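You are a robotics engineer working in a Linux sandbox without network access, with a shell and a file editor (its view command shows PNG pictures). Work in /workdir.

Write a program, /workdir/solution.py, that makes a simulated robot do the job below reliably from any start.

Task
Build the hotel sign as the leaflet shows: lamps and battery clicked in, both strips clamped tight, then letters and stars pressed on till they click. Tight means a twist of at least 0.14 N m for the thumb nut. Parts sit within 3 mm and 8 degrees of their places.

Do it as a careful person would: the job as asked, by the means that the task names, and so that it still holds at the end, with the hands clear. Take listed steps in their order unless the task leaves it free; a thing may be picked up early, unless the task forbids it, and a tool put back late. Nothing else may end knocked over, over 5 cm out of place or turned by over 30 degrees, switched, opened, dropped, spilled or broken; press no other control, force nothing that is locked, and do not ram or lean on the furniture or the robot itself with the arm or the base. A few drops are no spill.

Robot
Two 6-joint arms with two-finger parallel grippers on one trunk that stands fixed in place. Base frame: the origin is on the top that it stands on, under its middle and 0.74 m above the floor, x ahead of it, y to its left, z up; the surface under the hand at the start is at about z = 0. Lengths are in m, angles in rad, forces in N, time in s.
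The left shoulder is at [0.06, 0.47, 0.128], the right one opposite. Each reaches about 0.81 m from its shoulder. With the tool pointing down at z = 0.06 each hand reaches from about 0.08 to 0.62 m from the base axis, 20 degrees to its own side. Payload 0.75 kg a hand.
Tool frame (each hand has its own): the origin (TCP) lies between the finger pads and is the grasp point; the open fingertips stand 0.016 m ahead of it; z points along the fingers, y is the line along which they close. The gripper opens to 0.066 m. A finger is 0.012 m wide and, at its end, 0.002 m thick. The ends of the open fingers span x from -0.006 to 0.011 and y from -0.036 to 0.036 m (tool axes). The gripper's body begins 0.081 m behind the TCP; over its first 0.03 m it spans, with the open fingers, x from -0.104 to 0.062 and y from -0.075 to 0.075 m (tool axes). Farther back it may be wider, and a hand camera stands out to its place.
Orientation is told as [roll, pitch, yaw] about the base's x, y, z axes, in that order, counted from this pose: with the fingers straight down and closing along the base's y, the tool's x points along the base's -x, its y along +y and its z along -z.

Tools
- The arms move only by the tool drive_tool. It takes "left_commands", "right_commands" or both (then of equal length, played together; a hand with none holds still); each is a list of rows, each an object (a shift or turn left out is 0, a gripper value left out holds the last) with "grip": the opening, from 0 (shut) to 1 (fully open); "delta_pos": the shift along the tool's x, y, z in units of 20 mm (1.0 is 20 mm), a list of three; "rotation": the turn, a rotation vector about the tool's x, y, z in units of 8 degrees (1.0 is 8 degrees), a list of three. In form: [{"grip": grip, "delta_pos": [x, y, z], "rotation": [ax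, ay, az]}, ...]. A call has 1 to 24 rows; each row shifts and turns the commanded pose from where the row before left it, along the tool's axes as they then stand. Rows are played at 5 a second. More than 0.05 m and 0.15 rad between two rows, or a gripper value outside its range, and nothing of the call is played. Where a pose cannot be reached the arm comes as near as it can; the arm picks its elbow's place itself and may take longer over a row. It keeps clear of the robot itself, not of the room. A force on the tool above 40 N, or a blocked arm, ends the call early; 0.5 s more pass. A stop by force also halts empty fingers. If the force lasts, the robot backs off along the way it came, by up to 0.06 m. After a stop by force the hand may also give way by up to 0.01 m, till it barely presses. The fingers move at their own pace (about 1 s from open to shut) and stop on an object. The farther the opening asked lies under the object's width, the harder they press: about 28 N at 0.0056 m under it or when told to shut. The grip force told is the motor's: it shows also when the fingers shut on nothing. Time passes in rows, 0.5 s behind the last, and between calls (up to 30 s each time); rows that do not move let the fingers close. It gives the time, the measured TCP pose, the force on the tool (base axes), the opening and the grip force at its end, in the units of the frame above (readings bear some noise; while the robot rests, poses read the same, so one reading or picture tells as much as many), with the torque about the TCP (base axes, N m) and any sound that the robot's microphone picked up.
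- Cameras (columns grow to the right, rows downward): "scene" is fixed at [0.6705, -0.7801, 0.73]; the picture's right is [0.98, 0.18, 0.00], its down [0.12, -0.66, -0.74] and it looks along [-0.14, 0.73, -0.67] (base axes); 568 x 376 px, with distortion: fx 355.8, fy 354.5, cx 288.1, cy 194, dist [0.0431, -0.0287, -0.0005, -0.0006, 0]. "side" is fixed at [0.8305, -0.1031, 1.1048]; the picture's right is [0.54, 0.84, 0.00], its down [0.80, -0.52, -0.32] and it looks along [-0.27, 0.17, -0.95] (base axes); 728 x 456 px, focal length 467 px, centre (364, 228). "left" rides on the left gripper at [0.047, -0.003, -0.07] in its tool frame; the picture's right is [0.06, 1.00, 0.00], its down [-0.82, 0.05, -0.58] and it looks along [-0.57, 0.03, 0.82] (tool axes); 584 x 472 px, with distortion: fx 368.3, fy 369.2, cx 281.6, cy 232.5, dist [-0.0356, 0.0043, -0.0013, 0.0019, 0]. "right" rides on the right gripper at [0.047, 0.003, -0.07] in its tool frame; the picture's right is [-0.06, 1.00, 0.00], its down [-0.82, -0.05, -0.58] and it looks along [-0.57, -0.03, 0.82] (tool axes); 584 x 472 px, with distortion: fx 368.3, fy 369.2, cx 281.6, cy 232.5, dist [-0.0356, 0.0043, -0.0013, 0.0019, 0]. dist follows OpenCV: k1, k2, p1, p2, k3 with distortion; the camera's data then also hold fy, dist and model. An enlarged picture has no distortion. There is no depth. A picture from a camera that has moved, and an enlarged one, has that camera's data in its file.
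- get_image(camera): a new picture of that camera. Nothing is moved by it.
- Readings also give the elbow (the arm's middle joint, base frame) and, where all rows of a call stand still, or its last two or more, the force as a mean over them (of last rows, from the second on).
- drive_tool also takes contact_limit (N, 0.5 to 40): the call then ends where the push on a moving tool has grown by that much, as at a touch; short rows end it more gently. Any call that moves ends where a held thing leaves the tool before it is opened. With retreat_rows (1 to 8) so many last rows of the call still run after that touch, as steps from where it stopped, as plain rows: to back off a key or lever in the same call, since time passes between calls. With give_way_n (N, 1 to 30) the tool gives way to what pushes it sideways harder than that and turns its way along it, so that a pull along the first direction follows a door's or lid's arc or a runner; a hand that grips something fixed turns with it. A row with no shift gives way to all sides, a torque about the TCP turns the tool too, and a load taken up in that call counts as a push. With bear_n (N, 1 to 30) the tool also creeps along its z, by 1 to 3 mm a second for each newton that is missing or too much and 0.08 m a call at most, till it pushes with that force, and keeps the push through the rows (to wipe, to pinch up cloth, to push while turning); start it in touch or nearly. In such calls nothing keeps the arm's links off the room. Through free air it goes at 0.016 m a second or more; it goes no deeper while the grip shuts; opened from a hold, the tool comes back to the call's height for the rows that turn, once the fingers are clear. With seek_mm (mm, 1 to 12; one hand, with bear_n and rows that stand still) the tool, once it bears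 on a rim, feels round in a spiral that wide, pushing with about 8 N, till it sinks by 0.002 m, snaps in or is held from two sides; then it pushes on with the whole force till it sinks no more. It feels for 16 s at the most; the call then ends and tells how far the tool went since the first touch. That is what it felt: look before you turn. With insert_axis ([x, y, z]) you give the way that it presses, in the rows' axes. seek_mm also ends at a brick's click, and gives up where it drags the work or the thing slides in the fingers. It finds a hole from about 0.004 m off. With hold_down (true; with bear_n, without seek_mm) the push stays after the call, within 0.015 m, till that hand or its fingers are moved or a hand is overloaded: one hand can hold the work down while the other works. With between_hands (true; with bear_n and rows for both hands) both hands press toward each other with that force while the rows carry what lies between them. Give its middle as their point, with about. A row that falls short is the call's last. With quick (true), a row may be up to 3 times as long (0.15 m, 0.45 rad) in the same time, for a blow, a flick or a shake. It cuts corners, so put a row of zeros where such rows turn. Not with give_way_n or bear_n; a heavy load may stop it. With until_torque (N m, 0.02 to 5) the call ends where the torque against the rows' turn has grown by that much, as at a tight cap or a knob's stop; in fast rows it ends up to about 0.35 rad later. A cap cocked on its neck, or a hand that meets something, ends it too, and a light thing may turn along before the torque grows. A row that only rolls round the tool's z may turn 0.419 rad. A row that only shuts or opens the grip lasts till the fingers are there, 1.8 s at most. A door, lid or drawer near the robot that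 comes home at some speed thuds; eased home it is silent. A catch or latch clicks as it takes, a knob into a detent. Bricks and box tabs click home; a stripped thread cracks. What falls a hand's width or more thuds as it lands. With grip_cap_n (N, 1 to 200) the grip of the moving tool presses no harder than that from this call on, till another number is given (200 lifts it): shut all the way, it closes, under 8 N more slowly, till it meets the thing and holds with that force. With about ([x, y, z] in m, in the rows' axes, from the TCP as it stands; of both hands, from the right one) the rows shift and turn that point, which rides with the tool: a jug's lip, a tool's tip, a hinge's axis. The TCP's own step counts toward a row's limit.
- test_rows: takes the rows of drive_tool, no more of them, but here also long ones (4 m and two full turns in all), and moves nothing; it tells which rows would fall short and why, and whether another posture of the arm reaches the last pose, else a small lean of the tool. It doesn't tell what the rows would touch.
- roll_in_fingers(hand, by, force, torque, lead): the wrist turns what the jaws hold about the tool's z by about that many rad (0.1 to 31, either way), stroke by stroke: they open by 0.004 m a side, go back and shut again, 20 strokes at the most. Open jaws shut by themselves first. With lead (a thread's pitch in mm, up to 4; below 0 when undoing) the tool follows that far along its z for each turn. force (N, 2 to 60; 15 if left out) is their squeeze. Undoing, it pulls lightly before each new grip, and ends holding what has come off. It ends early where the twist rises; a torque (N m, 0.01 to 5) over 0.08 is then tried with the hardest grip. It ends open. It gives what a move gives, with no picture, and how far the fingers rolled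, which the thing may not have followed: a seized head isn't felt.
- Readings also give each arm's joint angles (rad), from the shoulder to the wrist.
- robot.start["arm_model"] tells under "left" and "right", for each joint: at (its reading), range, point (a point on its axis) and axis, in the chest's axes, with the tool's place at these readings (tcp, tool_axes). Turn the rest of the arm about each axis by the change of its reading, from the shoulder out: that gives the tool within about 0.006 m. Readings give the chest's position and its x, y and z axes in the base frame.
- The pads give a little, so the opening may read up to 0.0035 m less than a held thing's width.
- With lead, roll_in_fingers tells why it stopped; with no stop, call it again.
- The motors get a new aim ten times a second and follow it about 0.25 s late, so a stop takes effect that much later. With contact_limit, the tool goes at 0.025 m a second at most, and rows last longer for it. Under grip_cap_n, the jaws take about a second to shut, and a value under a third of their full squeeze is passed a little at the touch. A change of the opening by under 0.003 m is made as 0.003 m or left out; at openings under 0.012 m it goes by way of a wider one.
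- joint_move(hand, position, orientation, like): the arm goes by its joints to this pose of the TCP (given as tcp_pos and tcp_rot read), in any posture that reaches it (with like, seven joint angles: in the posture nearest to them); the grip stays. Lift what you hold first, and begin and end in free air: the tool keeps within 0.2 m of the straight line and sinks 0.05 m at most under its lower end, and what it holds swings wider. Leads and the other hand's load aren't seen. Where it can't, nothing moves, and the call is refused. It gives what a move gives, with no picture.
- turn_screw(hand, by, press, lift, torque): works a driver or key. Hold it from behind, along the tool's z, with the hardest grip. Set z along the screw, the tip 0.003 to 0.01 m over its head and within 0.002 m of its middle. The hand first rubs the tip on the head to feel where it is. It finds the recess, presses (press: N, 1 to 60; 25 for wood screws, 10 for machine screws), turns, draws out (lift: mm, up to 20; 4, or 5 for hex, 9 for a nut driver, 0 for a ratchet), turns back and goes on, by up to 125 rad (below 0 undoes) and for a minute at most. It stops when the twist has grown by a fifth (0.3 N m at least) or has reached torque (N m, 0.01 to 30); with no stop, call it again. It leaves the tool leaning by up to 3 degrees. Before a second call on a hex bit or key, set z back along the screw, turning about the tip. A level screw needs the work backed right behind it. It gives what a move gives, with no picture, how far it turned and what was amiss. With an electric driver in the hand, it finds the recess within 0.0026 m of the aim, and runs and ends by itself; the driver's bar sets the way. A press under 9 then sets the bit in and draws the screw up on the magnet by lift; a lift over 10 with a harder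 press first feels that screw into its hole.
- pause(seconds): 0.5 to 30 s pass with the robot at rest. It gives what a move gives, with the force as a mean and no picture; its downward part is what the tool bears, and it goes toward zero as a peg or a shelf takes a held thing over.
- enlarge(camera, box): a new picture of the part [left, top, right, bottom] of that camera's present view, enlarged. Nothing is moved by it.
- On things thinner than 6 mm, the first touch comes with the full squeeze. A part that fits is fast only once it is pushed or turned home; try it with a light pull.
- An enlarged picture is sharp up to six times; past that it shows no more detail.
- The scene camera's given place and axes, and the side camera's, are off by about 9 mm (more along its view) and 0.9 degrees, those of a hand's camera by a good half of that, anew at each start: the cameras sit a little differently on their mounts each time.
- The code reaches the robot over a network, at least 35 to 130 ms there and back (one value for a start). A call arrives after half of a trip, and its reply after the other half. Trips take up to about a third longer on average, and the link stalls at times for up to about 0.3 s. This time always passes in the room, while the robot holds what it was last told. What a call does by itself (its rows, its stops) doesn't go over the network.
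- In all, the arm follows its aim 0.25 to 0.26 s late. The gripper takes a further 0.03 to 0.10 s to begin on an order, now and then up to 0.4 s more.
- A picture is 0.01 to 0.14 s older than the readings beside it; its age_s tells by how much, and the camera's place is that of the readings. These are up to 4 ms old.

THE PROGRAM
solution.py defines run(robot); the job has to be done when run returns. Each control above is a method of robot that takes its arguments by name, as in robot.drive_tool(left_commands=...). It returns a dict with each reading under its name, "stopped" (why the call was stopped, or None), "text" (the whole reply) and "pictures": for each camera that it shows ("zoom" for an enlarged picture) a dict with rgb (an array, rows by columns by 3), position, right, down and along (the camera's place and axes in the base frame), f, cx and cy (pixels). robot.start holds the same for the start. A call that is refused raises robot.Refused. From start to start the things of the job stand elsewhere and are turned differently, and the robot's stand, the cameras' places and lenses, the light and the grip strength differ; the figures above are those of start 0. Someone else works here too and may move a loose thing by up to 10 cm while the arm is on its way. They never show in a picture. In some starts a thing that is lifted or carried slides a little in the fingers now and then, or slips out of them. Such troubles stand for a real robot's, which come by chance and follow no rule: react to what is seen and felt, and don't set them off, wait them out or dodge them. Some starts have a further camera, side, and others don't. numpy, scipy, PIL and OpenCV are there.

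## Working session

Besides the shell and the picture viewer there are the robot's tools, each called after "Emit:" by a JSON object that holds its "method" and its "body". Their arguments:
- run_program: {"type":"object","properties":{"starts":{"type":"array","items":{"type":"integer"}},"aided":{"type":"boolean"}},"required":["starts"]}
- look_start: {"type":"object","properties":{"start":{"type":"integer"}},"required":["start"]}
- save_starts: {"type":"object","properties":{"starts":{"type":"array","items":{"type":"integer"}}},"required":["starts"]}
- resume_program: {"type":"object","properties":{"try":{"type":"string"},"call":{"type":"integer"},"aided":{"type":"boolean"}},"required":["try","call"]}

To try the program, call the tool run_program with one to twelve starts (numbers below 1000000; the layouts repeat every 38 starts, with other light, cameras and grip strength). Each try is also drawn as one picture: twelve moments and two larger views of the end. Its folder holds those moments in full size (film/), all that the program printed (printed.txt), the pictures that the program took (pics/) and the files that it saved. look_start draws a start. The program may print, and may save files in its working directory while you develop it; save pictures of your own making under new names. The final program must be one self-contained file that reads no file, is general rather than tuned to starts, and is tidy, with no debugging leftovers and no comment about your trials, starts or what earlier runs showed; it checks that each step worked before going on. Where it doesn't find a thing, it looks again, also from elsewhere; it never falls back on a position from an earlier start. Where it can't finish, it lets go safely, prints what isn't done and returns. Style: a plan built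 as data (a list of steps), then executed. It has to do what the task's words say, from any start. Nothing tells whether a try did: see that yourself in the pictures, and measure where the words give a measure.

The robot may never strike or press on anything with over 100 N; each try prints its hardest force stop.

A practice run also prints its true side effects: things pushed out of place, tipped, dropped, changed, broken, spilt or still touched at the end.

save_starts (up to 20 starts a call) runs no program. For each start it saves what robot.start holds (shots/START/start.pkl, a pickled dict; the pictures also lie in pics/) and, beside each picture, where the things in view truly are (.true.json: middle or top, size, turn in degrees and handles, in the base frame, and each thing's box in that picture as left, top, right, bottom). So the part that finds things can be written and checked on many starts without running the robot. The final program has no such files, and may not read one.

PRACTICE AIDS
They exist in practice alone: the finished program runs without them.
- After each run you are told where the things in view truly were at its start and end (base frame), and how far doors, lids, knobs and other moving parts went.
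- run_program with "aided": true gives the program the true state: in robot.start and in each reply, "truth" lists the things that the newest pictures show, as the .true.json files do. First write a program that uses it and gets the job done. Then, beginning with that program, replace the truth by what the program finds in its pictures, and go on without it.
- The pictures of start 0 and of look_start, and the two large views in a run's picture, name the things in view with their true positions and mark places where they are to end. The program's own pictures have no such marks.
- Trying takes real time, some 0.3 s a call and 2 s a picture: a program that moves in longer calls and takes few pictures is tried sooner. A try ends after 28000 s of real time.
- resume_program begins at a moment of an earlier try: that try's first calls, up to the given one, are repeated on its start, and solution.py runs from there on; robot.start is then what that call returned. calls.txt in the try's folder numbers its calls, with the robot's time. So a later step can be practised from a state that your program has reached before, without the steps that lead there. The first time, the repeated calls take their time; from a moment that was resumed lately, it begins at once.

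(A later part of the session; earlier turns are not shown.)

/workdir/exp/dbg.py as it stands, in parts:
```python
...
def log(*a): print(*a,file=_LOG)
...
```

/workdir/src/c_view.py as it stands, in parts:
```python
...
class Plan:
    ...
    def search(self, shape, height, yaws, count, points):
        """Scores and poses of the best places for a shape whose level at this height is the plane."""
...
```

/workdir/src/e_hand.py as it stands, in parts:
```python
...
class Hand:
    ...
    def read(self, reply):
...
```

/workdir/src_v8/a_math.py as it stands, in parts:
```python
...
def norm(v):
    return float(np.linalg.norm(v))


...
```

```bash
cd /workdir && awk '/^STEP 14 /,/TROUBLE/' runs/027_start15/log.txt | cut -c1-175 | sed -n 12,75p
```

```text
  load 0.84 K [ 2.2 -0.2 18.6] v191
  onward 0.2 ([482, -207, 35, 49, 0], 'SEAT', 'lean', 14, 'elbow 1.34') tip [ 0.4 -0.9  3.5] firm [0.]
     r jump #562 t 706.9 tip [ 473.7 -204.8  107.3] dq [ 365 -406  569  -73  -93  386] lag [  3 -46   6  -4  -4   1] F [9.8 8.5 0.2] Mz -0.03 w 20.1 32.8  
  sight 0.82 rel [-5.7  8.4 69.9  0.1  0.7 -0.5] K [ 2.2 -0.2 18.7] case 0.79 [438.6 -83.5   0.1 -70.4   0.1] v192
     r glide #564 t 708.5 tip [ 482.  -207.3   71.1] dq [ -14   45   60   -7 -122    3] lag [-3  1 -5 -1  0 -2] F [1.2 1.8 5.1] Mz -0.09 w 20.1 32.8  
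  sight 0.85 rel [ 0.2  1.9 32.5  0.2 -0.1 -0. ] K [ 2.1 -0.3 18.8] case 0.80 [438.4 -84.6  -0.1 -70.5   0.1] v193
     r glide #566 t 709.8 tip [ 483.3 -209.    55.7] dq [ -5  18  26  -5 -44   2] lag [ 1 -3 -4 -6  5  8] F [0.  0.7 3.7] Mz -0.03 w 20.1 32.6  
  sight 0.77 rel [-1.1 -0.6 16.7  0.3 -0.4 -0.2] K [ 2.2 -0.2 18.7] case 0.80 [438.3 -84.4  -0.2 -70.2   0.3] v194
     r inch #568 t 711.3 tip [ 483.7 -208.    53.1] dq [ 0  5  0  3 -5  8] lag [  0 -31  -4   2   0   0] F [6.1 5.4 0.7] Mz -0.02 w 20.1 33.2  
  sight 0.74 rel [-0.4 -0.  14.6  0.6 -0.6 -0.6] K [ 2.2 -0.2 18.7] case 0.80 [438.5 -84.2  -0.2 -70.1   0.3] v195
     r inch #570 t 712.7 tip [ 485.5 -206.3   48.9] dq [  0  -5  28  -5 -52   9] lag [  0 -21   5  -3  -3   7] F [5.6 6.9 8.1] Mz -0.07 w 20.1 33.1  
  sight 0.77 rel [ 2.6 -0.3 10.9  0.1 -2.5 -0.5] K [ 2.1 -0.3 18.8] case 0.79 [438.3 -84.1  -0.2 -70.1   0.2] v196
  sight 0.78 rel [ 2.7 -0.4 10.9  0.2 -2.6 -0.4] K [ 2.  -0.3 18.8] case 0.78 [438.4 -84.   -0.1 -70.2   0.3] v197
     r inch #573 t 714.5 tip [ 482.8 -207.3   55.6] dq [  2  -4 -19   5  47 -14] lag [ -2 -22 -17   3   8   0] F [-5.6 -4.4 -3.3] Mz 0.04 w 20.1 32.4  
  sight 0.76 rel [-1.2  0.5 15.8  0.8 -1.  -0.3] K [ 2.1 -0.2 18.7] case 0.80 [437.9 -83.7   0.1 -70.    0.2] v198
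     r inch #575 t 716.2 tip [ 485.  -208.1   56.4] dq [-2  0 -4 -5 -2  4] lag [  2 -26 -13   2  -4   1] F [-3.3 -2.6 -1.9] Mz -0.03 w 20.1 32.9  
  sight 0.78 rel [ 0.3 -0.6 17.6  0.5 -1.3 -0.4] K [ 2.1 -0.2 18.6] case 0.79 [438.7 -84.4  -0.  -70.1   0.2] v199
     r inch #577 t 717.8 tip [ 484.9 -206.3   56.8] dq [ 2  0 -2  2 -2  0] lag [ -2 -26 -11   6   8  -5] F [-2.2 -1.2 -2.3] Mz -0.01 w 20.1 32.5  
  sight 0.77 rel [ 0.7 -0.6 18.   0.6 -1.4 -0.4] K [ 2.2 -0.2 18.6] case 0.79 [438.3 -83.    0.1 -70.1   0.1] v200
     r inch #579 t 719.1 tip [ 482.7 -206.8   56. ] dq [ 0  0  0  7  9 -4] lag [  0 -26 -11   0   1  -2] F [-5.7 -4.4 -3.3] Mz 0.05 w 20.1 32.5  
  sight 0.81 rel [-0.2  1.  17.8  0.8 -1.1 -0.4] K [ 2.1 -0.2 18.7] case 0.79 [438.  -83.6  -0.2 -70.1   0.1] v201
     r inch #581 t 720.6 tip [ 485.4 -205.5   49.1] dq [  0  -3  37 -13 -68  19] lag [  0 -23   9  -3  -8   3] F [5.9 6.  8.7] Mz -0.09 w 20.1 32.8  
  sight 0.77 rel [ 2.1 -0.3 10.9  0.4 -3.  -0.4] K [ 2.1 -0.3 18.7] case 0.78 [438.2 -83.3  -0.1 -70.    0.1] v202
  sight 0.77 rel [ 2.2 -0.4 11.   0.4 -3.1 -0.4] K [ 2.1 -0.3 18.7] case 0.78 [438.1 -83.2  -0.  -70.1   0.1] v203
     r inch #584 t 722.4 tip [ 482.5 -207.5   53.9] dq [  0  -2 -17   7  44 -10] lag [  0 -24 -16   2   6  -5] F [-5.5 -3.8 -3.5] Mz 0.04 w 20.1 33.3  
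  sight 0.77 rel [-1.4  1.  15.   1.4 -1.6 -0.5] K [ 2.1 -0.3 18.5] case 0.78 [438.2 -83.6   0.  -70.    0.2] v204
     r inch #586 t 723.9 tip [ 484.6 -206.6   55.9] dq [ 0  0 -7 -3  0  2] lag [  0 -26  -9  -3  -8   3] F [-4.3 -3.5 -2.2] Mz -0.01 w 20.1 33.1  
  sight 0.77 rel [ 0.7 -0.4 17.6  1.1 -1.9 -0.4] K [ 2.1 -0.3 18.4] case 0.78 [438.3 -83.2   0.  -70.1   0. ] v205
     r inch #588 t 725.3 tip [ 484.  -207.3   56.2] dq [ 0  0 -2  0  7  0] lag [  0 -26  -7   5  -1  -5] F [-2.4 -3.2 -3.3] Mz 0.05 w 20.1 32.2  
  sight 0.78 rel [-0.  -0.2 17.8  0.9 -1.8 -0.5] K [ 2.1 -0.3 18.5] case 0.79 [438.4 -83.4  -0.  -70.2   0.1] v206
     r inch #590 t 726.7 tip [ 484.9 -205.7   49.6] dq [  0  -5  37  -5 -63  14] lag [  0 -21  10  -4 -12   5] F [5.6 5.3 8.8] Mz -0.09 w 20.1 33.0  
  sight 0.75 rel [ 2.   0.3 10.9  0.3 -3.8 -0.5] K [ 2.1 -0.3 18.6] case 0.78 [438.3 -83.6  -0.  -70.1   0.1] v207
  sight 0.75 rel [ 2.2  0.3 10.9  0.1 -3.8 -0.4] K [ 2.1 -0.3 18.7] case 0.78 [438.2 -83.6   0.  -70.1   0.1] v208
     r inch #593 t 728.5 tip [ 483.1 -208.3   53. ] dq [  0   0 -16   0  40  -4] lag [  0 -26 -16   5   8  -9] F [-4.4 -3.6 -3.3] Mz 0.03 w 20.1 32.7  
  sight 0.76 rel [-1.8  0.1 14.5  0.4 -2.2 -0.6] K [ 2.1 -0.3 18.6] case 0.79 [438.9 -83.3  -0.  -70.1   0.1] v209
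     r inch #595 t 729.9 tip [ 483. -205.   54.] dq [ 1  0 -4 12 -3 -2] lag [ -1 -26 -12  -1  -5  -5] F [-3.  -1.4 -2.1] Mz -0.02 w 20.1 33.2  
  sight 0.82 rel [ 1.   2.2 15.8  0.7 -2.7 -0.6] K [ 2.1 -0.3 18.6] case 0.78 [438.7 -83.4  -0.1 -70.2   0. ] v210
     r inch #597 t 731.3 tip [ 483.1 -206.7   54.4] dq [ 0  0 -1 -7  7  0] lag [  0 -26 -11  -2   0   1] F [-4.2 -3.6 -3.1] Mz 0.03 w 20.1 33.0  
  sight 0.80 rel [-0.3  1.  16.4  0.4 -2.3 -0.7] K [ 2.1 -0.2 18.5] case 0.77 [438.5 -83.4  -0.2 -70.1   0.1] v211
     r inch #599 t 732.8 tip [ 485.8 -203.8   50.5] dq [  0  -4  28  -5 -60  16] lag [  0 -22  13  -4  -9   2] F [4.5 5.1 9. ] Mz -0.1 w 20.1 33.3  
  sight 0.77 rel [ 3.6  0.7 11.1  0.3 -4.1 -0.6] K [ 2.1 -0.2 18.6] case 0.77 [438.7 -83.3   0.2 -70.2   0.1] v212
  sight 0.77 rel [ 3.8  0.6 11.2  0.3 -4.  -0.5] K [ 2.1 -0.2 18.6] case 0.78 [438.6 -83.4   0.1 -70.3   0.1] v213
     r inch #602 t 734.6 tip [ 483.6 -208.1   54. ] dq [  0   0 -20  -4  51 -10] lag [  0 -26 -11   1   5  -5] F [-5.1 -4.5 -3. ] Mz 0.02 w 20.1 33.0  
  sight 0.78 rel [-1.3  0.4 15.7  0.3 -2.2 -0.7] K [ 2.1 -0.2 18.5] case 0.78 [439.  -83.7  -0.1 -70.    0.1] v214
     r inch #604 t 736.0 tip [ 486.  -207.2   56.5] dq [ 0  0 -7 -5  0  0] lag [  0 -26  -4  -4  -9   7] F [-5.7 -3.7 -2.5] Mz -0.01 w 20.1 33.0  
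  sight 0.79 rel [ 1.4 -1.3 18.5 -0.1 -2.5 -0.5] K [ 2.1 -0.2 18.5] case 0.77 [438.8 -83.7  -0.  -70.1   0. ] v215
     r inch #606 t 737.4 tip [ 487.  -206.4   57.2] dq [ 0  0 -1  0 -4  0] lag [  0 -26  10  -5  -6   6] F [4.4 4.1 1.9] Mz -0.04 w 20.1 33.7  
  sight 0.78 rel [ 2.  -1.6 18.8  0.  -2.6 -0.4] K [ 2.1 -0.2 18.5] case 0.77 [439.1 -83.2   0.1 -70.2   0.1] v216
     r inch #608 t 738.8 tip [ 485.5 -207.9   54.8] dq [ 0  0  8 -2 -3  0] lag [  0 -26   4  -3  -4   7] F [7.  5.5 1.4] Mz -0.07 w 20.1 32.7  
  sight 0.77 rel [ 0.5 -1.2 16.6 -0.  -2.6 -0.4] K [ 2.1 -0.2 18.5] case 0.77 [438.9 -83.7  -0.1 -70.1   0.1] v217
     r inch #610 t 740.2 tip [ 486.2 -208.3   49.2] dq [  0 -10  44 -16 -65  22] lag [  0 -16   1   3  -3   0] F [5.1 4.  8.2] Mz -0.08 w 20.1 33.7  
  sight 0.74 rel [ 0.5 -1.9 11.2 -0.8 -4.5 -0.4] K [ 2.1 -0.2 18.5] case 0.79 [438.9 -83.7  -0.1 -70.1   0.1] v218
  sight 0.74 rel [ 0.6 -1.9 11.2 -0.8 -4.5 -0.4] K [ 2.2 -0.2 18.4] case 0.79 [439.  -83.7  -0.1 -70.1   0.1] v219
     r inch #613 t 742.0 tip [ 482.  -208.4   52.5] dq [  0  -2 -14  21  39 -17] lag [  0 -24 -22   2   7  -5] F [-3.7 -2.7 -3.8] Mz 0.04 w 20.1 33.0  
  sight 0.77 rel [-2.8  1.4 13.6  0.9 -2.6 -0.5] K [ 1.9 -0.1 18.5] case 0.79 [439.  -83.7  -0.  -70.1   0.1] v220
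     r inch #615 t 743.6 tip [ 483.5 -207.6   55.7] dq [  0   0 -12   0  10   0] lag [  0 -26 -15   1   2  -6] F [-4.5 -4.4 -3.8] Mz 0.03 w 20.1 32.8  
  sight 0.83 rel [-1.   0.8 17.2  1.  -2.4 -0.5] K [ 1.9 -0.  18.5] case 0.77 [439.1 -83.7  -0.1 -70.1   0. ] v221
     r inch #617 t 745.0 tip [ 485.2 -206.    49.4] dq [  2  -2  33 -15 -61  23] lag [ -2 -24  11   2 -14  -1] F [5.1 4.2 6.5] Mz -0.08 w 20.1 33.5  
  sight 0.78 rel [ 1.1 -0.5 10.9  0.1 -4.2 -0.6] K [ 1.9 -0.  18.5] case 0.77 [438.6 -83.   -0.  -70.1   0.1] v222
  sight 0.78 rel [ 1.3 -0.6 10.9 -0.1 -4.  -0.6] K [ 1.9 -0.  18.6] case 0.77 [438.5 -83.    0.  -70.1   0.1] v223
     r inch #620 t 746.9 tip [ 484.1 -208.1   53.9] dq [ -2  -2 -17   8  38 -13] lag [  2 -24 -16   7   8  -6] F [-4.  -4.7 -3.4] Mz 0.03 w 20.1 32.6  
  sight 0.76 rel [-1.6  0.4 14.8  0.4 -2.7 -0.7] K [ 1.9  0.  18.6] case 0.77 [439.5 -83.6   0.1 -70.1   0.1] v224
     r inch #622 t 748.2 tip [ 486.9 -206.2   55.9] dq [ 0  0 -6 -3 -7  2] lag [  0 -26 -10  -2  -7   4] F [-3.9 -3.2 -3.2] Mz -0.07 w 20.1 33.2  
  sight 0.84 rel [ 1.6 -0.9 17.3  0.1 -3.1 -0.5] K [ 1.9  0.1 18.5] case 0.76 [439.6 -83.3   0.2 -70.2   0.1] v225
```

```bash
cd /workdir && cat > tmp/low.py <<'EOF'
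import re,glob,sys,numpy as np,math
np.set_printoptions(precision=2,suppress=True,linewidth=200)
def vec(s): return np.array([float(x) for x in s.replace(',',' ').split()])
R=[]
TOP={'lamp':(6.4,3),'battery':(6.4,3),'nut':(12,6),'star':(7,3)}
for run in sorted(glob.glob('runs/02[5-7]_start*')):
    L=open(run+'/log.txt').read().split('\n')
    for i,l in enumerate(L):
        if l.startswith('STEP'): kind=l.split(' call')[0].split()[-1]; att=0
        if l.startswith('  onward') and 'SEAT' in l:
            yaw=vec(re.search(r'\(\[(.*?)\]',l)[1])[3]*math.pi/180; el=float(re.search(r'elbow ([\d.]+)',l)[1]); lean=int(re.search(r"'lean', (-?\d+)",l)[1]); att=0
        if ' inch ' in l and L[i-1].startswith('  sight') and L[i+1].startswith('  sight') and kind not in('strip','bar'):
            top,dep=TOP.get(kind,(7,3))
            a=vec(re.search(r'rel \[(.*?)\]',L[i-1])[1]); b=vec(re.search(r'rel \[(.*?)\]',L[i+1])[1])
            last=(' bear ' in L[i+2]) if kind!='nut' else (b[2]<11.5 and a[2]>13)
            if not last: continue
            att+=1
            if att>3: continue
            tip=vec(re.search(r'tip \[(.*?)\]',l)[1]); sh=np.array([60,470 if l.split()[0]=='l' else -470]); u=tip[:2]-sh; u/=np.linalg.norm(u); t=np.array([-u[1],u[0]])
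            c,s=math.cos(yaw),math.sin(yaw); M=np.array([[c,-s],[s,c]])
            pa,pb=M@a[:2],M@b[:2]
            dq=vec(re.search(r'dq \[(.*?)\]',l)[1])
            R.append((kind=='nut',el,lean,a[2]-top,b[2]-(top-dep),pa@u,pa@t,pb@u,pb@t,*dq))
R=np.array(R,float); print(len(R))
for nut in (0,1):
  for e0,e1 in ((0,0.8),(0.8,1.1),(1.1,1.4),(1.4,3)):
    for b0,b1 in ((-9,1),(1,2.6),(2.6,9)):
        m=(R[:,0]==nut)&(R[:,1]>=e0)&(R[:,1]<e1)&(R[:,4]>=b0)&(R[:,4]<b1)
        if m.any(): print('nut' if nut else 'clk',(e0,e1),(b0,b1),m.sum(),'start h %.1f'%R[m,3].mean(),'before',R[m,5:7].mean(0),R[m,5:7].std(0),'after',R[m,7:9].mean(0),R[m,7:9].std(0))
EOF
python3 tmp/low.py
```

```text
281
clk (0, 0.8) (-9, 1) 15 start h 4.3 before [0.23 0.08] [0.65 0.26] after [0.13 0.  ] [0.48 0.51]
clk (0, 0.8) (1, 2.6) 26 start h 4.2 before [-0.03 -0.04] [0.63 0.36] after [0.16 0.24] [0.28 0.4 ]
clk (0, 0.8) (2.6, 9) 28 start h 3.9 before [0.09 0.11] [0.5 0.4] after [0.74 0.11] [0.64 0.76]
clk (0.8, 1.1) (-9, 1) 32 start h 4.5 before [-0.01 -0.02] [0.56 0.36] after [-0.07  0.04] [0.51 0.53]
clk (0.8, 1.1) (1, 2.6) 50 start h 4.0 before [-0.03  0.04] [0.39 0.37] after [0.35 0.09] [0.41 0.45]
clk (0.8, 1.1) (2.6, 9) 41 start h 4.5 before [-0.07 -0.05] [0.39 0.43] after [ 1.21 -0.09] [0.76 0.62]
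clk (1.1, 1.4) (-9, 1) 9 start h 4.7 before [-0.22  0.13] [0.3  0.31] after [-0.15  0.09] [0.44 0.5 ]
clk (1.1, 1.4) (1, 2.6) 19 start h 4.2 before [-0.11  0.08] [0.44 0.36] after [0.4  0.12] [0.63 0.5 ]
clk (1.1, 1.4) (2.6, 9) 8 start h 4.5 before [ 0.43 -0.08] [0.59 0.49] after [1.15 0.38] [0.52 0.55]
clk (1.4, 3) (-9, 1) 1 start h 4.8 before [-0.17 -0.25] [0. 0.] after [ 0.17 -0.11] [0. 0.]
clk (1.4, 3) (1, 2.6) 5 start h 4.2 before [ 0.16 -0.23] [0.48 0.34] after [ 0.29 -0.12] [0.33 0.57]
nut (0, 0.8) (-9, 1) 1 start h 2.7 before [-0.58 -0.09] [0. 0.] after [0.58 0.63] [0. 0.]
nut (0, 0.8) (1, 2.6) 1 start h 5.3 before [-0.04 -0.3 ] [0. 0.] after [ 0.65 -0.39] [0. 0.]
nut (0, 0.8) (2.6, 9) 1 start h 4.0 before [0. 0.] [0. 0.] after [0.5  0.33] [0. 0.]
nut (0.8, 1.1) (-9, 1) 1 start h 3.5 before [-0.62 -0.25] [0. 0.] after [-0.17  0.32] [0. 0.]
nut (0.8, 1.1) (1, 2.6) 3 start h 4.3 before [-0.06  0.47] [0.28 0.53] after [0.54 0.16] [0.53 0.33]
nut (0.8, 1.1) (2.6, 9) 2 start h 4.0 before [-0.31  0.19] [0.36 0.1 ] after [ 0.05 -0.44] [0.31 0.1 ]
nut (1.1, 1.4) (-9, 1) 4 start h 4.7 before [-0.4  -0.01] [0.22 0.15] after [-0.1   0.03] [0.15 0.78]
nut (1.1, 1.4) (1, 2.6) 7 start h 3.9 before [0.01 0.17] [0.32 0.19] after [ 0.6  -0.12] [0.46 0.41]
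nut (1.1, 1.4) (2.6, 9) 21 start h 4.5 before [-0.09  0.21] [0.43 0.54] after [1.12 0.22] [0.85 0.62]
nut (1.4, 3) (-9, 1) 2 start h 4.6 before [ 0.13 -0.29] [0.11 0.15] after [ 0.03 -0.7 ] [0.19 0.65]
nut (1.4, 3) (1, 2.6) 3 start h 4.3 before [-0.05 -0.12] [0.34 0.36] after [0.6  0.15] [0.15 0.77]
nut (1.4, 3) (2.6, 9) 1 start h 5.5 before [-0.1  -0.72] [0. 0.] after [ 1.48 -0.12] [0. 0.]
```

```bash
cd /workdir && cat > tmp/slides.py <<'EOF'
import re,glob,sys,numpy as np,math
np.set_printoptions(precision=1,suppress=True,linewidth=200)
def vec(s): return np.array([float(x) for x in s.replace(',',' ').split()])
n=0
for run in sorted(glob.glob('runs/02[0-7]_start*')):
    L=open(run+'/log.txt').read().split('\n'); K=None
    for i,l in enumerate(L):
        if l.startswith('STEP'): kind=l.split(' call')[0].split()[-1]
        if l.startswith('  route'): rt=l
        if l.startswith('  thing'): z=vec(re.search(r'\[(.*?)\]',l)[1])[2]
        if l.startswith('  load') and 'onward' in L[i+1]:
            K=vec(re.search(r'K \[(.*?)\]',l)[1]); n+=1
            tip=vec(re.search(r'tip \[(.*?)\]',L[i-2])[1])[2]; t=vec(re.search(r'tip \[(.*?)\]',L[i+1])[1]); 
            w=[float(re.search(r' w ([\d.]+)',L[i-k])[1]) for k in (2,1)]
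            if abs(t[2]-tip+z)>2.5: print(run[5:],kind,'LIFT pick %.1f fit %.1f'%(tip-z,t[2]),w,l[:12])
        if l.startswith('  sight') and K is not None:
            K2=vec(re.search(r'K \[(.*?)\]',l)[1]); r=vec(re.search(r'rel \[(.*?)\]',l)[1])
            if np.linalg.norm(K2-K)>1.2 or np.abs(r[3:5]).max()>4: print(run[5:],kind,'CARRY',K,K2,r,l[:12])
            K=None
        if 'held thing left' in l:
            j=max(k for k in range(i) if ' grip ' in L[k]); print(run[5:],kind,'OUT',l.split()[1],'t',l.split()[4],'gripped t',L[j].split()[4],'tipz over thing %.1f'%(vec(re.search(r'tip \[(.*?)\]',L[j])[1])[2]-z),re.search(r' w [\d.]+ [\d.]+',L[j])[0],re.search(r"'lean', -?\d+",rt)[0])
print(n)
EOF
python3 tmp/slides.py
```

```text
Traceback (most recent call last):
  File "/workdir/tmp/slides.py", line 21, in <module>
    j=max(k for k in range(i) if ' grip ' in L[k]); print(run[5:],kind,'OUT',l.split()[1],'t',l.split()[4],'gripped t',L[j].split()[4],'tipz over thing %.1f'%(vec(re.search(r'tip \[(.*?)\]',L[j])[1])[2]-z),re.search(r' w [\d.]+ [\d.]+',L[j])[0],re.search(r"'lean', -?\d+",rt)[0])
                                                                  ^^^^
NameError: name 'kind' is not defined
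```

```bash
cd /workdir && sed -i 's/02\[0-7\]/02[1-7]/' tmp/slides.py && python3 tmp/slides.py
```

```text
021_start1 battery OUT glide t 274.8 gripped t 272.4 tipz over thing 11.4  w 54.9 32.7 'lean', 15
021_start3 bar OUT glide t 450.3 gripped t 448.3 tipz over thing 0.0  w 18.9 28.8 'lean', 0
021_start5 battery OUT jump t 375.7 gripped t 372.0 tipz over thing 6.9  w 27.0 30.4 'lean', 15
021_start5 battery CARRY [ 1.6 -0.1 24.3] [ 1.1 -0.2 28.2] [13.5 -0.8 79.5  1.3 -0.8  0.2]   sight 0.86
021_start5 strip LIFT pick 1.0 fit 4.0 [49.3, 49.0]   load 0.89 
021_start5 nut LIFT pick 7.4 fit 10.1 [20.5, 20.5]   load 0.92 
021_start5 nut LIFT pick 2.9 fit 5.8 [20.5, 20.5]   load 0.78 
023_start5 bar OUT jump t 500.7 gripped t 497.6 tipz over thing 3.2  w 18.7 29.8 'lean', 24
024_start27 battery CARRY [ 0.4 -0.  20.7] [-1.5  0.2 24.6] [-1.8 17.8 79.7  1.2  0.1 -0.5]   sight 0.79
024_start5 lamp CARRY [ 2.6 -0.  20.5] [ 0.5 -0.2 22.3] [ -1.6 -21.5  81.8  -6.2   1.1   0.1]   sight 0.83
024_start5 lamp CARRY [ 8.2 -0.1 19.6] [ 9.3 -0.2 20.2] [-22.8  -0.9  77.9  -0.1   0.6   0.6]   sight 0.68
025_start1 battery CARRY [ 1.7 -0.  22.1] [-0.5  0.  25.9] [-3.6  8.8 59.1  6.7  1.4 -0.6]   sight 0.78
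025_start22 nut CARRY [ 1.  -0.3 19.4] [-0.9 -0.4 19.8] [-17.4  -2.3  67.7   0.8   6.4  -1.2]   sight 0.90
025_start22 T LIFT pick 8.6 fit 6.0 [39.4, 39.4]   load 0.86 
025_start3 bar CARRY [ 3.6 -0.  16.2] [ 4.3 -0.  18.1] [ 6.  -4.  83.5  0.8  2.2 -1. ]   sight 0.85
025_start37 nut OUT roll t 746.0 gripped t 741.4 tipz over thing 14.8  w 20.1 32.6 'lean', -8
025_start37 star LIFT pick 3.0 fit 6.3 [30.4, 30.4]   load 0.75 
025_start5 strip LIFT pick 0.7 fit 5.6 [49.3, 49.0]   load 0.94 
025_start5 star CARRY [ 3.5 -2.4 18.6] [ 5.1 -3.  16.9] [ 3.1  9.2 82.3 -1.  -1.2  3.3]   sight 0.77
025_start5 star LIFT pick 4.3 fit 9.2 [31.0, 31.0]   load 0.82 
025_start5 star LIFT pick 4.8 fit 7.5 [31.0, 31.0]   load 0.86 
025_start5 star LIFT pick 5.1 fit 7.7 [31.0, 31.0]   load 0.78 
025_start8 lamp LIFT pick -2.5 fit 10.0 [40.9, 40.9]   load 0.68 
025_start8 lamp CARRY [ 0.2 -0.  21.4] [13.   0.3  6.6] [ -2.4  11.2 101.3  -3.7  -0.5  -0. ]   sight 0.52
025_start8 lamp CARRY [ 0.7  0.1 21.6] [13.5  1.3  6.8] [-1.6 12.  96.9 -4.3  0.   0. ]   sight 0.53
025_start8 lamp CARRY [ 0.1 -0.1 21.3] [ 9.1 -2.6 12.2] [ 4.  17.7 88.1 -8.5 -1.1 -0. ]   sight 0.54
026_start1 star OUT glide t 1370.5 gripped t 1368.9 tipz over thing 6.9  w 29.8 33.1 'lean', 32
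026_start1 star OUT glide t 1400.8 gripped t 1389.1 tipz over thing 6.3  w 31.3 32.7 'lean', 33
026_start2 star CARRY [ 1.2  2.3 18.5] [-0.7  2.2 18.4] [10.9  3.4 59.1  7.6 -8.6  0. ]   sight 0.87
026_start2 star LIFT pick 2.5 fit 5.9 [32.6, 30.3]   load 0.62 
026_start2 star LIFT pick 4.8 fit 9.1 [30.0, 30.0]   load 0.88 
026_start2 star OUT jump t 1339.4 gripped t 1337.0 tipz over thing 4.8  w 30.0 33.2 'lean', 22
026_start2 star LIFT pick 5.6 fit 8.4 [30.3, 30.3]   load 0.80 
026_start2 star OUT glide t 1378.7 gripped t 1374.3 tipz over thing 5.6  w 30.3 32.8 'lean', 22
026_start2 star LIFT pick 4.4 fit 6.9 [30.7, 30.7]   load 0.82 
026_start3 lamp LIFT pick 2.6 fit 5.5 [41.2, 41.2]   load 0.91 
026_start3 strip OUT glide t 332.6 gripped t 330.4 tipz over thing 0.6  w 49.2 28.9 'lean', 0
026_start3 O CARRY [ 2.2  0.  19. ] [ 2.1 -0.  21.9] [ 7.7  2.9 74.8 -0.4  1.2 -0.6]   sight 0.65
026_start3 star LIFT pick 8.3 fit 13.1 [17.9, 17.9]   load 0.70 
026_start30 L LIFT pick 12.0 fit 6.4 [39.4, 39.4]   load 0.89 
026_start30 L CARRY [13.2 -0.3 23. ] [12.7  0.6 24.1] [-10.5  -1.4  80.7  -3.2   0.3   0.3]   sight 0.82
026_start30 star LIFT pick 3.9 fit 7.2 [30.9, 30.9]   load 0.69 
026_start30 star LIFT pick 3.6 fit 8.2 [32.0, 32.0]   load 0.69 
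026_start30 star LIFT pick 5.0 fit 8.1 [30.3, 30.3]   load 0.73 
026_start8 lamp LIFT pick -5.1 fit 9.2 [41.3, 41.3]   load 0.94 
026_start8 strip CARRY [ 5.4 -0.  13.9] [ 3.3  0.  20.3] [13.4  2.8 77.8  0.3 -0.1 -0.1]   sight 0.91
026_start8 bar CARRY [ 2.6 -0.  17.1] [ 3.6  0.  18.5] [ 2.2  1.6 65.9 -0.4 -1.5 -0.1]   sight 0.87
026_start8 nut CARRY [ 2.6 -0.  19.8] [-1.1 -0.7 21.2] [  9.9 -14.8  64.5 -10.9  -3.   -0.6]   sight 0.75
026_start8 O LIFT pick 7.5 fit 10.9 [33.3, 33.3]   load 0.65 
026_start8 star LIFT pick 6.7 fit 11.8 [18.8, 18.8]   load 0.84 
027_start0 star LIFT pick 4.5 fit 7.5 [31.4, 31.4]   load 0.90 
027_start15 L LIFT pick 10.0 fit 7.3 [39.5, 39.5]   load 0.90 
027_start15 star LIFT pick 5.2 fit 8.9 [31.5, 31.5]   load 0.86 
027_start16 nut LIFT pick 3.6 fit 6.4 [20.9, 20.9]   load 0.89 
027_start19 strip CARRY [ 3.9 -0.  14.3] [ 3.2  0.1 20.5] [-8.2 -0.4 58.9 -0.7  0.9 -0.2]   sight 0.85
027_start19 bar OUT jump t 369.0 gripped t 365.9 tipz over thing 2.4  w 18.9 32.9 'lean', 8
027_start19 O CARRY [ 2.2 -0.1 17.8] [ 1.7  1.1 16.7] [-11.9  -4.1  62.7  -4.9   4.8   1.4]   sight 0.62
027_start19 star LIFT pick 7.9 fit 4.4 [21.1, 21.1]   load 0.81 
027_start19 star LIFT pick 6.5 fit 2.0 [31.1, 31.1]   load 0.80 
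027_start19 star LIFT pick 5.8 fit 1.5 [30.5, 30.5]   load 0.86 
027_start7 nut LIFT pick 6.6 fit 9.7 [20.6, 20.6]   load 0.85 
027_start7 nut LIFT pick 3.6 fit 6.5 [20.9, 20.9]   load 0.81 
027_start7 star LIFT pick 6.5 fit 9.5 [31.3, 31.1]   load 0.92 
027_start7 star LIFT pick 3.3 fit 7.0 [31.3, 31.3]   load 0.86 
027_start8 lamp LIFT pick -2.3 fit 8.7 [41.3, 41.3]   load 0.95 
027_start8 strip OUT jump t 375.0 gripped t 370.9 tipz over thing 3.6  w 49.2 27.1 'lean', -28
531
```

```bash
cd /workdir && cat src/b_shape.py; sed -n 1,117p src/a_math.py | grep -n "^def \|^[A-Z]"; awk '/^STEP 24 /,0' runs/027_start15/log.txt | grep -v "^     " | cut -c1-170 | head -40
```

```text
# ---------------------------------------------------------------- shapes

# How the colour changes from outside an edge to inside it; ANY takes every change.
ANY = (0, 0, 0)
DARK = (-0.45, -0.45, -0.45)
LIGHT = (0.45, 0.45, 0.45)
RED = (0.8, -0.9, 0)
PINK = (0.6, -1.2, -0.6)
WHITE = (-0.15, 0.2, 0.9)
YELLOW = (0.5, 0.4, -1.1)
ORANGE = (0.4, -0.3, -0.8)
BLUE = (-0.8, -0.2, 0.8)


def box(x0, x1, y0, y1, radius=0.0):
    corners = np.array([(x1, y0), (x1, y1), (x0, y1), (x0, y0)], float)
    if not radius:
        return corners
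    inward = np.array([(-1, 1), (-1, -1), (1, -1), (1, 1)]) * radius
    angles = [np.linspace(k - 1, k, 4) * math.pi / 2 for k in range(4)]
    return np.vstack([c + i + radius * np.c_[np.cos(a), np.sin(a)]
                      for c, i, a in zip(corners, inward, angles)])


def ring(x, y, radius, n=12, inner=None, phase=math.pi / 2):
    a = phase + np.arange(n) * 2 * math.pi / n
    r = np.where(np.arange(n) % 2, inner or radius, radius)
    return np.c_[x + r * np.cos(a), y + r * np.sin(a)]


def disc(radius):
    return cv2.getStructuringElement(cv2.MORPH_ELLIPSE, (2 * radius + 1,) * 2)


class Shape:
    """The edges of a thing made of upright prisms and flat prints. It is drawn in mm,
    with outlines running counter-clockwise and holes clockwise."""

    CELL = 0.5 * MM

    def __init__(self, step=1.5, bevel=0.0):
        self.step, self.bevel, self.rows, self.solids = step, bevel, [], []

    def edge(self, a, b, face, other, colour, crease=0.0, printed=False, weight=1.0, step=None):
        a, b = np.array([a, b], float) - self.bevel * np.add(face, other)
        length = norm(b - a)
        n = max(1, round(length / (step or self.step)))
        for t in (np.arange(n) + 0.5) / n:
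            self.rows.append(np.r_[(a + t * (b - a)) * MM, (b - a) / length, face, other, colour,
                                   crease, printed, weight])

    @staticmethod
    def sides(outline):
        for a, b in zip(outline, np.roll(outline, -1, 0)):
            yield a, b, unit(np.array([b[1] - a[1], a[0] - b[0], 0.0]))

    def mark(self, outline, z, colour, weight=1.0, step=None):
        for a, b, out in self.sides(np.array(outline, float)):
            self.edge((*a, z), (*b, z), UP, out, colour, printed=True, weight=weight, step=step)
        return self

    def sockets(self, places):
        """Add the round holes of the underside."""
        for x, y, radius in places:
            for a, b, out in self.sides(ring(x, y, radius)):
                self.edge((*a, 0), (*b, 0), -UP, out, DARK, printed=True, step=0.8)
        return self

    def prism(self, outline, z0, z1, colour, crease=0.5, foot=1.0, weight=1.0, step=None):
        outline = np.array(outline, float)
        sides = list(self.sides(outline))
        for (a, b, out), (_, c, nxt) in zip(sides, sides[1:] + sides[:1]):
            self.edge((*a, z1), (*b, z1), UP, out, colour, crease, weight=weight, step=step)
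            if foot:
                self.edge((*a, z0), (*b, z0), -UP, out, colour, crease, weight=weight * foot, step=step)
            if np.cross(out, nxt)[2] > 0:
                sharp = 0.6 * crease * (out @ nxt < 0.5)
                self.edge((*b, z0), (*b, z1), out, nxt, colour, sharp, weight=weight, step=step)
        return self.solid(outline, z0 if self.is_hole(outline) else z1)

    @staticmethod
    def is_hole(outline):
        return cv2.contourArea(outline.astype(np.float32), oriented=True) < 0

    def solid(self, outline, z):
        self.solids.append((np.array(outline, float) * MM, z * MM))
        return self

    def add(self, other, T):
        R = T[:3, :3]
        for r in other.rows:
            self.rows.append(np.r_[apply(T, r[:3]), (r[3:12].reshape(3, 3) @ R.T).ravel(), r[12:17], r[17] / 2])
        self.solids += [(o @ R[:2, :2].T + T[:2, 3], z + T[2, 3]) for o, z in other.solids]
        return self

    def done(self):
        r = np.array(self.rows)
        self.point, self.along, self.face, self.other, self.colour = np.split(r[:, :15], 5, 1)
        self.crease, self.printed, self.weight = r[:, 15], r[:, 16] > 0, r[:, 17]
        corners = np.vstack([o for o, _ in self.solids])
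        self.low, self.high = corners.min(0), corners.max(0)
        self.top = max(z for _, z in self.solids)
        self.corner = self.low - 2 * self.CELL
        size = np.ceil((self.high - self.corner) / self.CELL).astype(int) + 3
        self.height = np.full(size[::-1], -1.0, np.float32)
        for outline, z in self.solids:
            cells = np.round((outline - self.corner) / self.CELL * 16).astype(np.int32)
            filled = cv2.fillPoly(self.height.copy(), [cells], float(z), shift=4)
            self.height = filled if self.is_hole(outline) else np.maximum(self.height, filled)
        self.height = cv2.erode(self.height, np.ones((3, 3)))
        return self

    def height_at(self, P):
        ij = np.round((P[..., :2] - self.corner) / self.CELL).astype(int)
        ij = np.clip(ij, 0, np.array(self.height.shape[::-1]) - 1)
        return self.height[ij[..., 1], ij[..., 0]]

    def seen_from(self, eye):
        """Indices, expected colour changes and weights of the edge points that an eye sees."""
        ray = unit(eye - self.point)
        a, b = (ray * self.face).sum(1), (ray * self.other).sum(1)
        outline = ((a > 0) != (b > 0)) | self.printed
        weight = self.weight * np.where(outline, 1.0, self.crease * (a > 0.03) * (b > 0.03))
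        weight[self.printed & (a < 0.1)] = 0
        index = np.flatnonzero(weight > 0)
        ray, start = ray[index], self.point[index] + 0.2 * MM * (self.face + self.other)[index]
        length = np.abs(self.top * (ray[:, 2] > 0) - start[:, 2]) / np.maximum(np.abs(ray[:, 2]), 0.2)
        path = start[:, None] + ray[:, None] * (length[:, None] * np.linspace(0.03, 1, 24) ** 1.3)[..., None]
        index = index[((self.height_at(path) < path[..., 2] + 0.3 * MM) | (path[..., 2] < 0.3 * MM)).all(1)]
        return index, self.colour[index] * outline[index, None], weight[index]

12:MM = 0.001
13:DEG = math.pi / 180
14:TURN = 2 * math.pi
15:UP = np.array([0.0, 0.0, 1.0])
16:DOWN = np.diag([-1.0, 1.0, -1.0])
21:def about(axis, angle):
31:def rexp(v):
35:def rlog(R):
39:def stack(*parts):
43:def every(*values):
48:def frame(R=np.eye(3), p=(0, 0, 0)):
54:def flat(x, y, z=0.0, yaw=0.0):
58:def inv(T):
63:def apply(T, P):
69:def shifted(T, d):
73:def nudge(d):
77:def offset(A, B):
83:def norm(v):
87:def unit(v):
91:def wrap(a, period=TURN):
95:def yaw_of(T):
99:def tilt_of(T):
103:def spread(shift, turn):
108:def skew(v):
112:def carry(cov, T):
STEP 24 press on the star call 1583 t 1773.3 cpu 262 MB 254
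  route star [764  42   5  36  34] None
  route star [764  42   5  36  34] None
!!! TROUBLE in pick no way is seen to bring the star to its place v605
   case 0.71 [437.1 -81.9   0.1 -71.6   0. ] err [-0.2  0.4 -0.8  2.   0.1  0.4] v606
  DRAG [437 -82   0 -72   0] ('->', [515, -117, 0, -88, 0], 'right', [-97, -36, 25], 'lean', 33, 7)
   case 0.69 [437.8 -81.5   0.  -71.3   0.2] err [-0.3  0.4 -0.6  1.9 -0.4  0.2] v607
   case 0.72 [ 518.3 -115.8    0.   -87.1    0. ] err [-0.3  0.4 -0.6  2.  -0.4  0.3] v608
  DRAG [ 518 -116    0  -87    0] None
  route star [764  42   5  36  34] None
  route star [764  42   5  36  34] None
!!! TROUBLE in pick no way is seen to bring the star to its place v609
   case 0.72 [ 518.3 -116.    -0.2  -87.1    0. ] err [-0.3  0.3 -0.6  2.  -0.4  0.3] v610
  DRAG [ 518 -116    0  -87    0] ('->', [511, -141, 0, -91, 0], 'right', [44, 36, 24], 'lean', 22, 2)
   case 0.05 [ 518.7 -116.1    0.2  -86.8    0.2] err [-0.3  0.2 -0.5  1.7 -0.3  0.2] v611
   case 0.73 [ 505.7 -141.     0.   -90.3    0.1] err [-0.3  0.2 -0.4  1.7 -0.5  0.1] v612
  DRAG [ 506 -141    0  -90    0] ('->', [502, -116, 0, -95, 0], 'right', [95, -36, 22], 'lean', 0, 2)
   case 0.07 [ 505.7 -140.9    0.7  -90.3    0.4] err [-0.3  0.1 -0.3  1.5 -0.2  0. ] v613
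   case 0.71 [ 504.  -118.2    0.1  -95.2    0.1] err [-0.3  0.5 -0.8  1.7 -0.1  0.3] v614
  DRAG [ 504 -118    0  -95    0] ('->', [497, -143, 0, -100, 0], 'right', [95, 36, 22], 'lean', 0, 2)
   case 0.05 [ 504.7 -118.3    1.   -94.8    0.5] err [-0.4  0.5 -0.7  1.4 -0.1  0.5] v615
   case 0.73 [ 491.5 -140.9    0.   -98.6    0.1] err [-0.4  0.2 -0.5  1.7 -0.5  0.1] v616
  DRAG [ 492 -141    0  -99    0] None
  route star [764  42   5  36  34] None
  route star [764  42   5  36  34] None
!!! TROUBLE in pick no way is seen to bring the star to its place v617
   case 0.73 [ 491.7 -141.1    0.   -98.7    0.1] err [-0.4  0.2 -0.5  1.8 -0.5  0.1] v618
  DRAG [ 492 -141    0  -99    0] ('->', [477, -102, 0, -110, 0], 'right', [95, -36, 22], 'lean', 0, 4)
   case 0.06 [ 491.3 -140.7    0.8  -98.4    0.6] err [-0.4  0.3 -0.7  1.7  0.1  0.2] v619
   case 0.69 [ 478.3 -105.9    0.1 -112.1    0.1] err [-0.4  0.7 -1.3  1.8  0.1  0.4] v620
  DRAG [ 478 -106    0 -112    0] None
  route star [764  42   5  36  34] None
  route star [764  42   5  36  34] None
!!! TROUBLE in pick no way is seen to bring the star to its place v621
   case 0.70 [ 479.2 -105.3    0.1 -112.1    0.1] err [-0.4  0.7 -1.3  1.8 -0.   0.4] v622
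  DRAG [ 479 -105    0 -112    0] ('->', [466, -145, 0, -117, 0], 'right', [45, 36, 22], 'lean', 0, 3)
   case 0.08 [ 478.6 -106.7    0.5 -112.3    0.4] err [-0.3  0.6 -1.1  1.1  0.4  0.7] v623
   case 0.73 [ 459.  -141.9    0.1 -115.8    0.1] err [-0.4  0.5 -1.   1.7 -0.1  0.5] v624
  DRAG [ 459 -142    0 -116    0] None
  route star [764  42   5  36  34] None
```

```bash
cd /workdir && export PYTHONPATH=$PYTHONPATH:. && grep -n "find {" runs/027_start15/log.txt | head -4 | cut -c1-700; awk '/^STEP 18 /,/^STEP 19/' runs/027_start15/log.txt | cut -c1-200 | head -30;  awk '/^STEP 22 /,/^STEP 24/' runs/027_start15/log.txt | grep -v "^     " | cut -c1-170 | grep -v "sight\|DRAG\|case 0" | head -40
```

```text
2:  find {'leaflet': 1} leaflet 0.83/1.00 [ 329 -124   28   93   61]
5:  find {'case': 1} case 0.84/0.84 [ 548 -189    2    8    2]
14:  find {'leaflet': 1} leaflet 0.76/0.71 [ 312 -123    4   94   60]
30:  find {'board': 2} board 0.94/0.84 [528 198   0   0   0] | board 0.71/0.77 [ 532 -432    0    0    0]
STEP 18 press on the O call 1143 t 1302.7 cpu 197 MB 254
  route O [619  72   7  34   9] ('left', 'lean', 34, 'open', 49, 'tip', [0, -2, 8], 'elbow 0.67')
     l jump #1144 t 1305.3 tip [602.   87.4  74.1] dq [  462   -55   203  -322  -656 -1231] lag [  2 -53  -1  -3  -2  -9] F [ 15.  -10.5  -0.1] Mz -0.08 w 49.0 0.2  
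     l grip #1145 t 1306.7 tip [601.4  87.6  73.8] dq [ 0 -1  2 -1  1 -5] lag [  2 -52  -3  -2  -3  -4] F [ 9.6 -6.5 -2.2] Mz -0.03 w 66.1 0.0  
  thing 0.83 [608.2  70.4   3.8  34.   10.8] change [-10.3   4.2  -2.5   3.4   1.2  -0.1] v461
  route O [608  70   4  34  11] ('left', 'lean', 31, 'open', 49, 'tip', [0, -2, 8], 'elbow 0.63')
     l jump #1147 t 1308.3 tip [593.6  86.6  82.5] dq [-12  -2 -42  29  82 -51] lag [ -3 -26 -19   2   5  -5] F [-7.5  5.7 -2.4] Mz 0.0 w 66.1 0.1  
  thing 0.83 [608.2  70.    3.7  34.   10.9] change [-0.3 -0.3 -0.   0.2  0.2  0. ] v462
     l glide #1149 t 1309.7 tip [607.6  69.4  35.8] dq [ -12  152 -133    6  -12  -10] lag [ -3   1 -27   2  -4  -9] F [-14.5  10.   -0.4] Mz -0.06 w 66.1 0.1  
  thing 0.76 [608.7  70.    3.6  34.1  10.3] change [ 0.4 -0.3 -0.  -0.8 -0.2  0.2] v463
     l grip #1151 t 1310.8 tip [607.1  68.1  35. ] dq [-2  3 -3  0  0  0] lag [ -1  -2 -24   2  -4  -9] F [-14.7  10.2  -0.1] Mz -0.05 w 49.0 0.1  
     l glide #1152 t 1311.8 tip [609.1  67.1   7.1] dq [  0  25  52 -11 -92   9] lag [  3  -8   6  -5 -10   9] F [ 3.1 -1.5  3.1] Mz -0.05 w 49.0 0.0  
     l inch #1153 t 1312.8 tip [610.5  66.7  13.1] dq [  0  -2 -16   5  15  -6] lag [  0 -28  -6   0  -3   3] F [ 2.1 -1.4 -0.3] Mz -0.05 w 49.0 0.1  
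     l inch #1154 t 1313.7 tip [610.3  66.7   9. ] dq [  0   2  11  -3 -15   4] lag [  0 -32  -2  -3   0   3] F [ 9.7 -5.4  1.3] Mz -0.03 w 49.0 0.0  
     l grip #1155 t 1314.9 tip [610.6  66.6   9.2] dq [ 0  0  0  0 -2  0] lag [  0 -32  -2  -3   2   3] F [ 7.3 -4.6  0.5] Mz -0.01 w 33.1 32.9  
     l glide #1156 t 1316.2 tip [597.6  78.5  74.6] dq [   4 -149   63   12   85  -11] lag [  6 -55   3  -7   5   6] F [15.1 -9.9 -1. ] Mz 0.06 w 33.1 33.1  
  load 0.88 K [-2.3 -0.2 19.4] v464
  onward 4.5 ([433, -63, 27, 19, 0], 'REST', 'lean', 40, 'elbow 1.05') tip [-0.1 -2.4  7. ] firm [0.]
     l jump #1158 t 1317.9 tip [427.3 -36.9  98. ] dq [-271 -235  399 -237 -233  123] lag [ -1 -53   8 -15  -9   9] F [  9.  -10.6   0. ] Mz -0.07 w 33.1 32.9  
     l glide #1160 t 1319.7 tip [433.2 -65.8  44.6] dq [-24 152 -73 -46 -93  45] lag [-1 -6 -1  5  0 -6] F [ 2.7 -1.3  3. ] Mz -0.05 w 33.1 33.7  
     l glide #1161 t 1320.8 tip [434.2 -65.1  33.7] dq [  0  15  10  -7 -24  10] lag [ 3 -4  1 -8 -3  8] F [ 1.6 -2.1  4.1] Mz -0.11 w 33.1 32.5  
     l grip #1162 t 1321.8 tip [434.4 -65.4  34. ] dq [ 0  0  0 -1 -2  4] lag [ 3 -4  1 -7 -1  4] F [ 1.4 -1.6  3.7] Mz -0.12 w 49.0 0.0  
     l glide #1163 t 1323.0 tip [431.3 -60.6  75.7] dq [  1 -76  -7  48  73 -52] lag [  6 -56   5  -2   7   3] F [  8.7 -11.   -1.5] Mz 0.08 w 49.0 0.0  
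  route O [434 -63  22  19   0] ('right', 'lean', 15, 'open', 55, 'tip', [1, 0, 6], 'elbow 1.12')
     l jump #1164 t 1326.6 tip [372.1 448.3 222. ] dq [ 808 -800  477  405  929 2757] lag [  4 -30   3   1   4   7] F [ 8.5 -2.1  2.8] Mz 0.03 w 49.0 0.1  
     r jump #1165 t 1329.0 tip [422.1 -69.7 109.7] dq [  820   624  -450  -143  -391 -2299] lag [  3  -4 -15  -5  -4  -3] F [ -7.4 -10.6  -1.4] Mz -0.03 w 31.9 0.0  
     r grip #1166 t 1330.6 tip [422.7 -69.  110.5] dq [ 0  0 -2  0 -2  0] lag [  3  -4 -13  -5  -2  -3] F [0.4 0.4 0.6] Mz -0.03 w 66.1 0.0  
  thing 0.87 [434.  -62.   28.5  18.6   0.5] change [ 0.6  0.9  6.5  0.2  0.4 -0.4] v465
     r glide #1168 t 1331.8 tip [433.9 -61.7  61.5] dq [ -9  96   2  -2 -84   2] lag [ -4  -2 -15  -3  -1   2] F [-5.9 -6.7  0.5] Mz -0.04 w 66.1 0.1  
  thing 0.79 [433.5 -62.5  27.3  18.3   0.3] change [-0.7 -0.3 -1.2  0.  -0.7 -0.3] v466
STEP 22 press on the star call 1387 t 1572.9 cpu 228 MB 254
  route star [499 211   0  26  15] ('left', 'lean', 8, 'open', 47, 'tip', [3, -2, 6], 'elbow 1.14')
!!! TROUBLE in see_thing the star isn't where it was v533
  find {'star': 2} star 0.90/1.00 [490 204   6  19   0] | star 0.77/0.97 [764  42   5  36  34]
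  shots v535
  route star [490 204   6  19   0] ('left', 'lean', 22, 'open', 47, 'tip', [1, -3, 6], 'elbow 1.03')
  thing 0.79 [489.5 203.1   8.1  18.7   0.4] change [-0.6 -1.1  2.4 -0.4 -0.1 -0. ] v536
  thing 0.87 [489.8 202.    7.4  18.6   0.2] change [-0.  -1.1 -0.8  0.5  0.  -0.1] v537
  load 0.86 K [-1.8  2.7 22.8] v538
  onward 3.3 ([325, 368, 0, 0, 0], 'REST', 'lean', 21, 'elbow 1.93') tip [-0.6 -3.8  8.9] firm [inf]
  route star [325 367   0   0   0] ('left', 'lean', 22, 'open', 47, 'tip', [-3, 0, 6], 'elbow 2.11')
  thing 0.94 [324.7 366.7   4.2   0.4   0.3] change [-0.7 -0.8  4.2 -0.3 -0.   0.6] v539
  thing 0.89 [325.  366.7   4.2   0.4   0.3] change [ 0.3  0.1 -0.   0.2  0.3 -0.1] v540
  load 0.93 K [ 0.1 -2.7 22.1] v541
  onward 0.4 ([450, -12, 27, 72, 0], 'SEAT', 'lean', 23, 'elbow 0.87') tip [-2.9 -0.1  7.5] firm [0.]
  KEPT star [-60.  35.  27. 144.   0.] v587
STEP 23 press on the star call 1534 t 1725.5 cpu 254 MB 254
  route star [578 292   5  -2   7] ('left', 'lean', 22, 'open', 47, 'tip', [3, -1, 6], 'elbow 1.20')
  thing 0.92 [571.5 294.3  10.1   9.2   0.1] change [-6.7  1.3  5.3  6.4 -3.1 10.8] v588
  route star [571 294  10   9   0] ('left', 'lean', 28, 'open', 47, 'tip', [3, -1, 6], 'elbow 1.12')
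  thing 0.76 [571.4 294.7   5.6   9.1   1.1] change [ 0.   0.4 -4.5  1.   0.2 -0.1] v589
  thing 0.90 [570.6 293.7   8.7   9.2   0.1] change [-1.  -0.9  3.1 -1.1 -0.1  0.1] v590
  load 0.80 K [-0.6 -2.2 20.9] v591
  onward 5.2 ([325, 368, 0, 0, 0], 'REST', 'lean', 22, 'elbow 2.22') tip [ 3.2 -0.8  6.7] firm [0.]
  route star [325 367   0   0   0] ('left', 'lean', 28, 'open', 47, 'tip', [3, -1, 6], 'elbow 2.27')
  thing 0.77 [328.  367.2   0.2  -2.1   0.5] change [ 3.  -0.2  0.2  0.5 -0.2 -1.8] v592
  thing 0.93 [326.4 366.5   4.7  -2.3   0.1] change [-1.6 -0.7  4.5 -0.6  0.  -0.2] v593
  load 0.91 K [-0.9 -2.  20.9] v594
  onward 3.2 ([471, -71, 27, -71, 0], 'SEAT', 'lean', 27, 'elbow 0.34') tip [ 2.9 -0.8  7. ] firm [0.]
  KEPT star [ 0. 35. 27.  0.  0.] v604
STEP 24 press on the star call 1583 t 1773.3 cpu 262 MB 254
```

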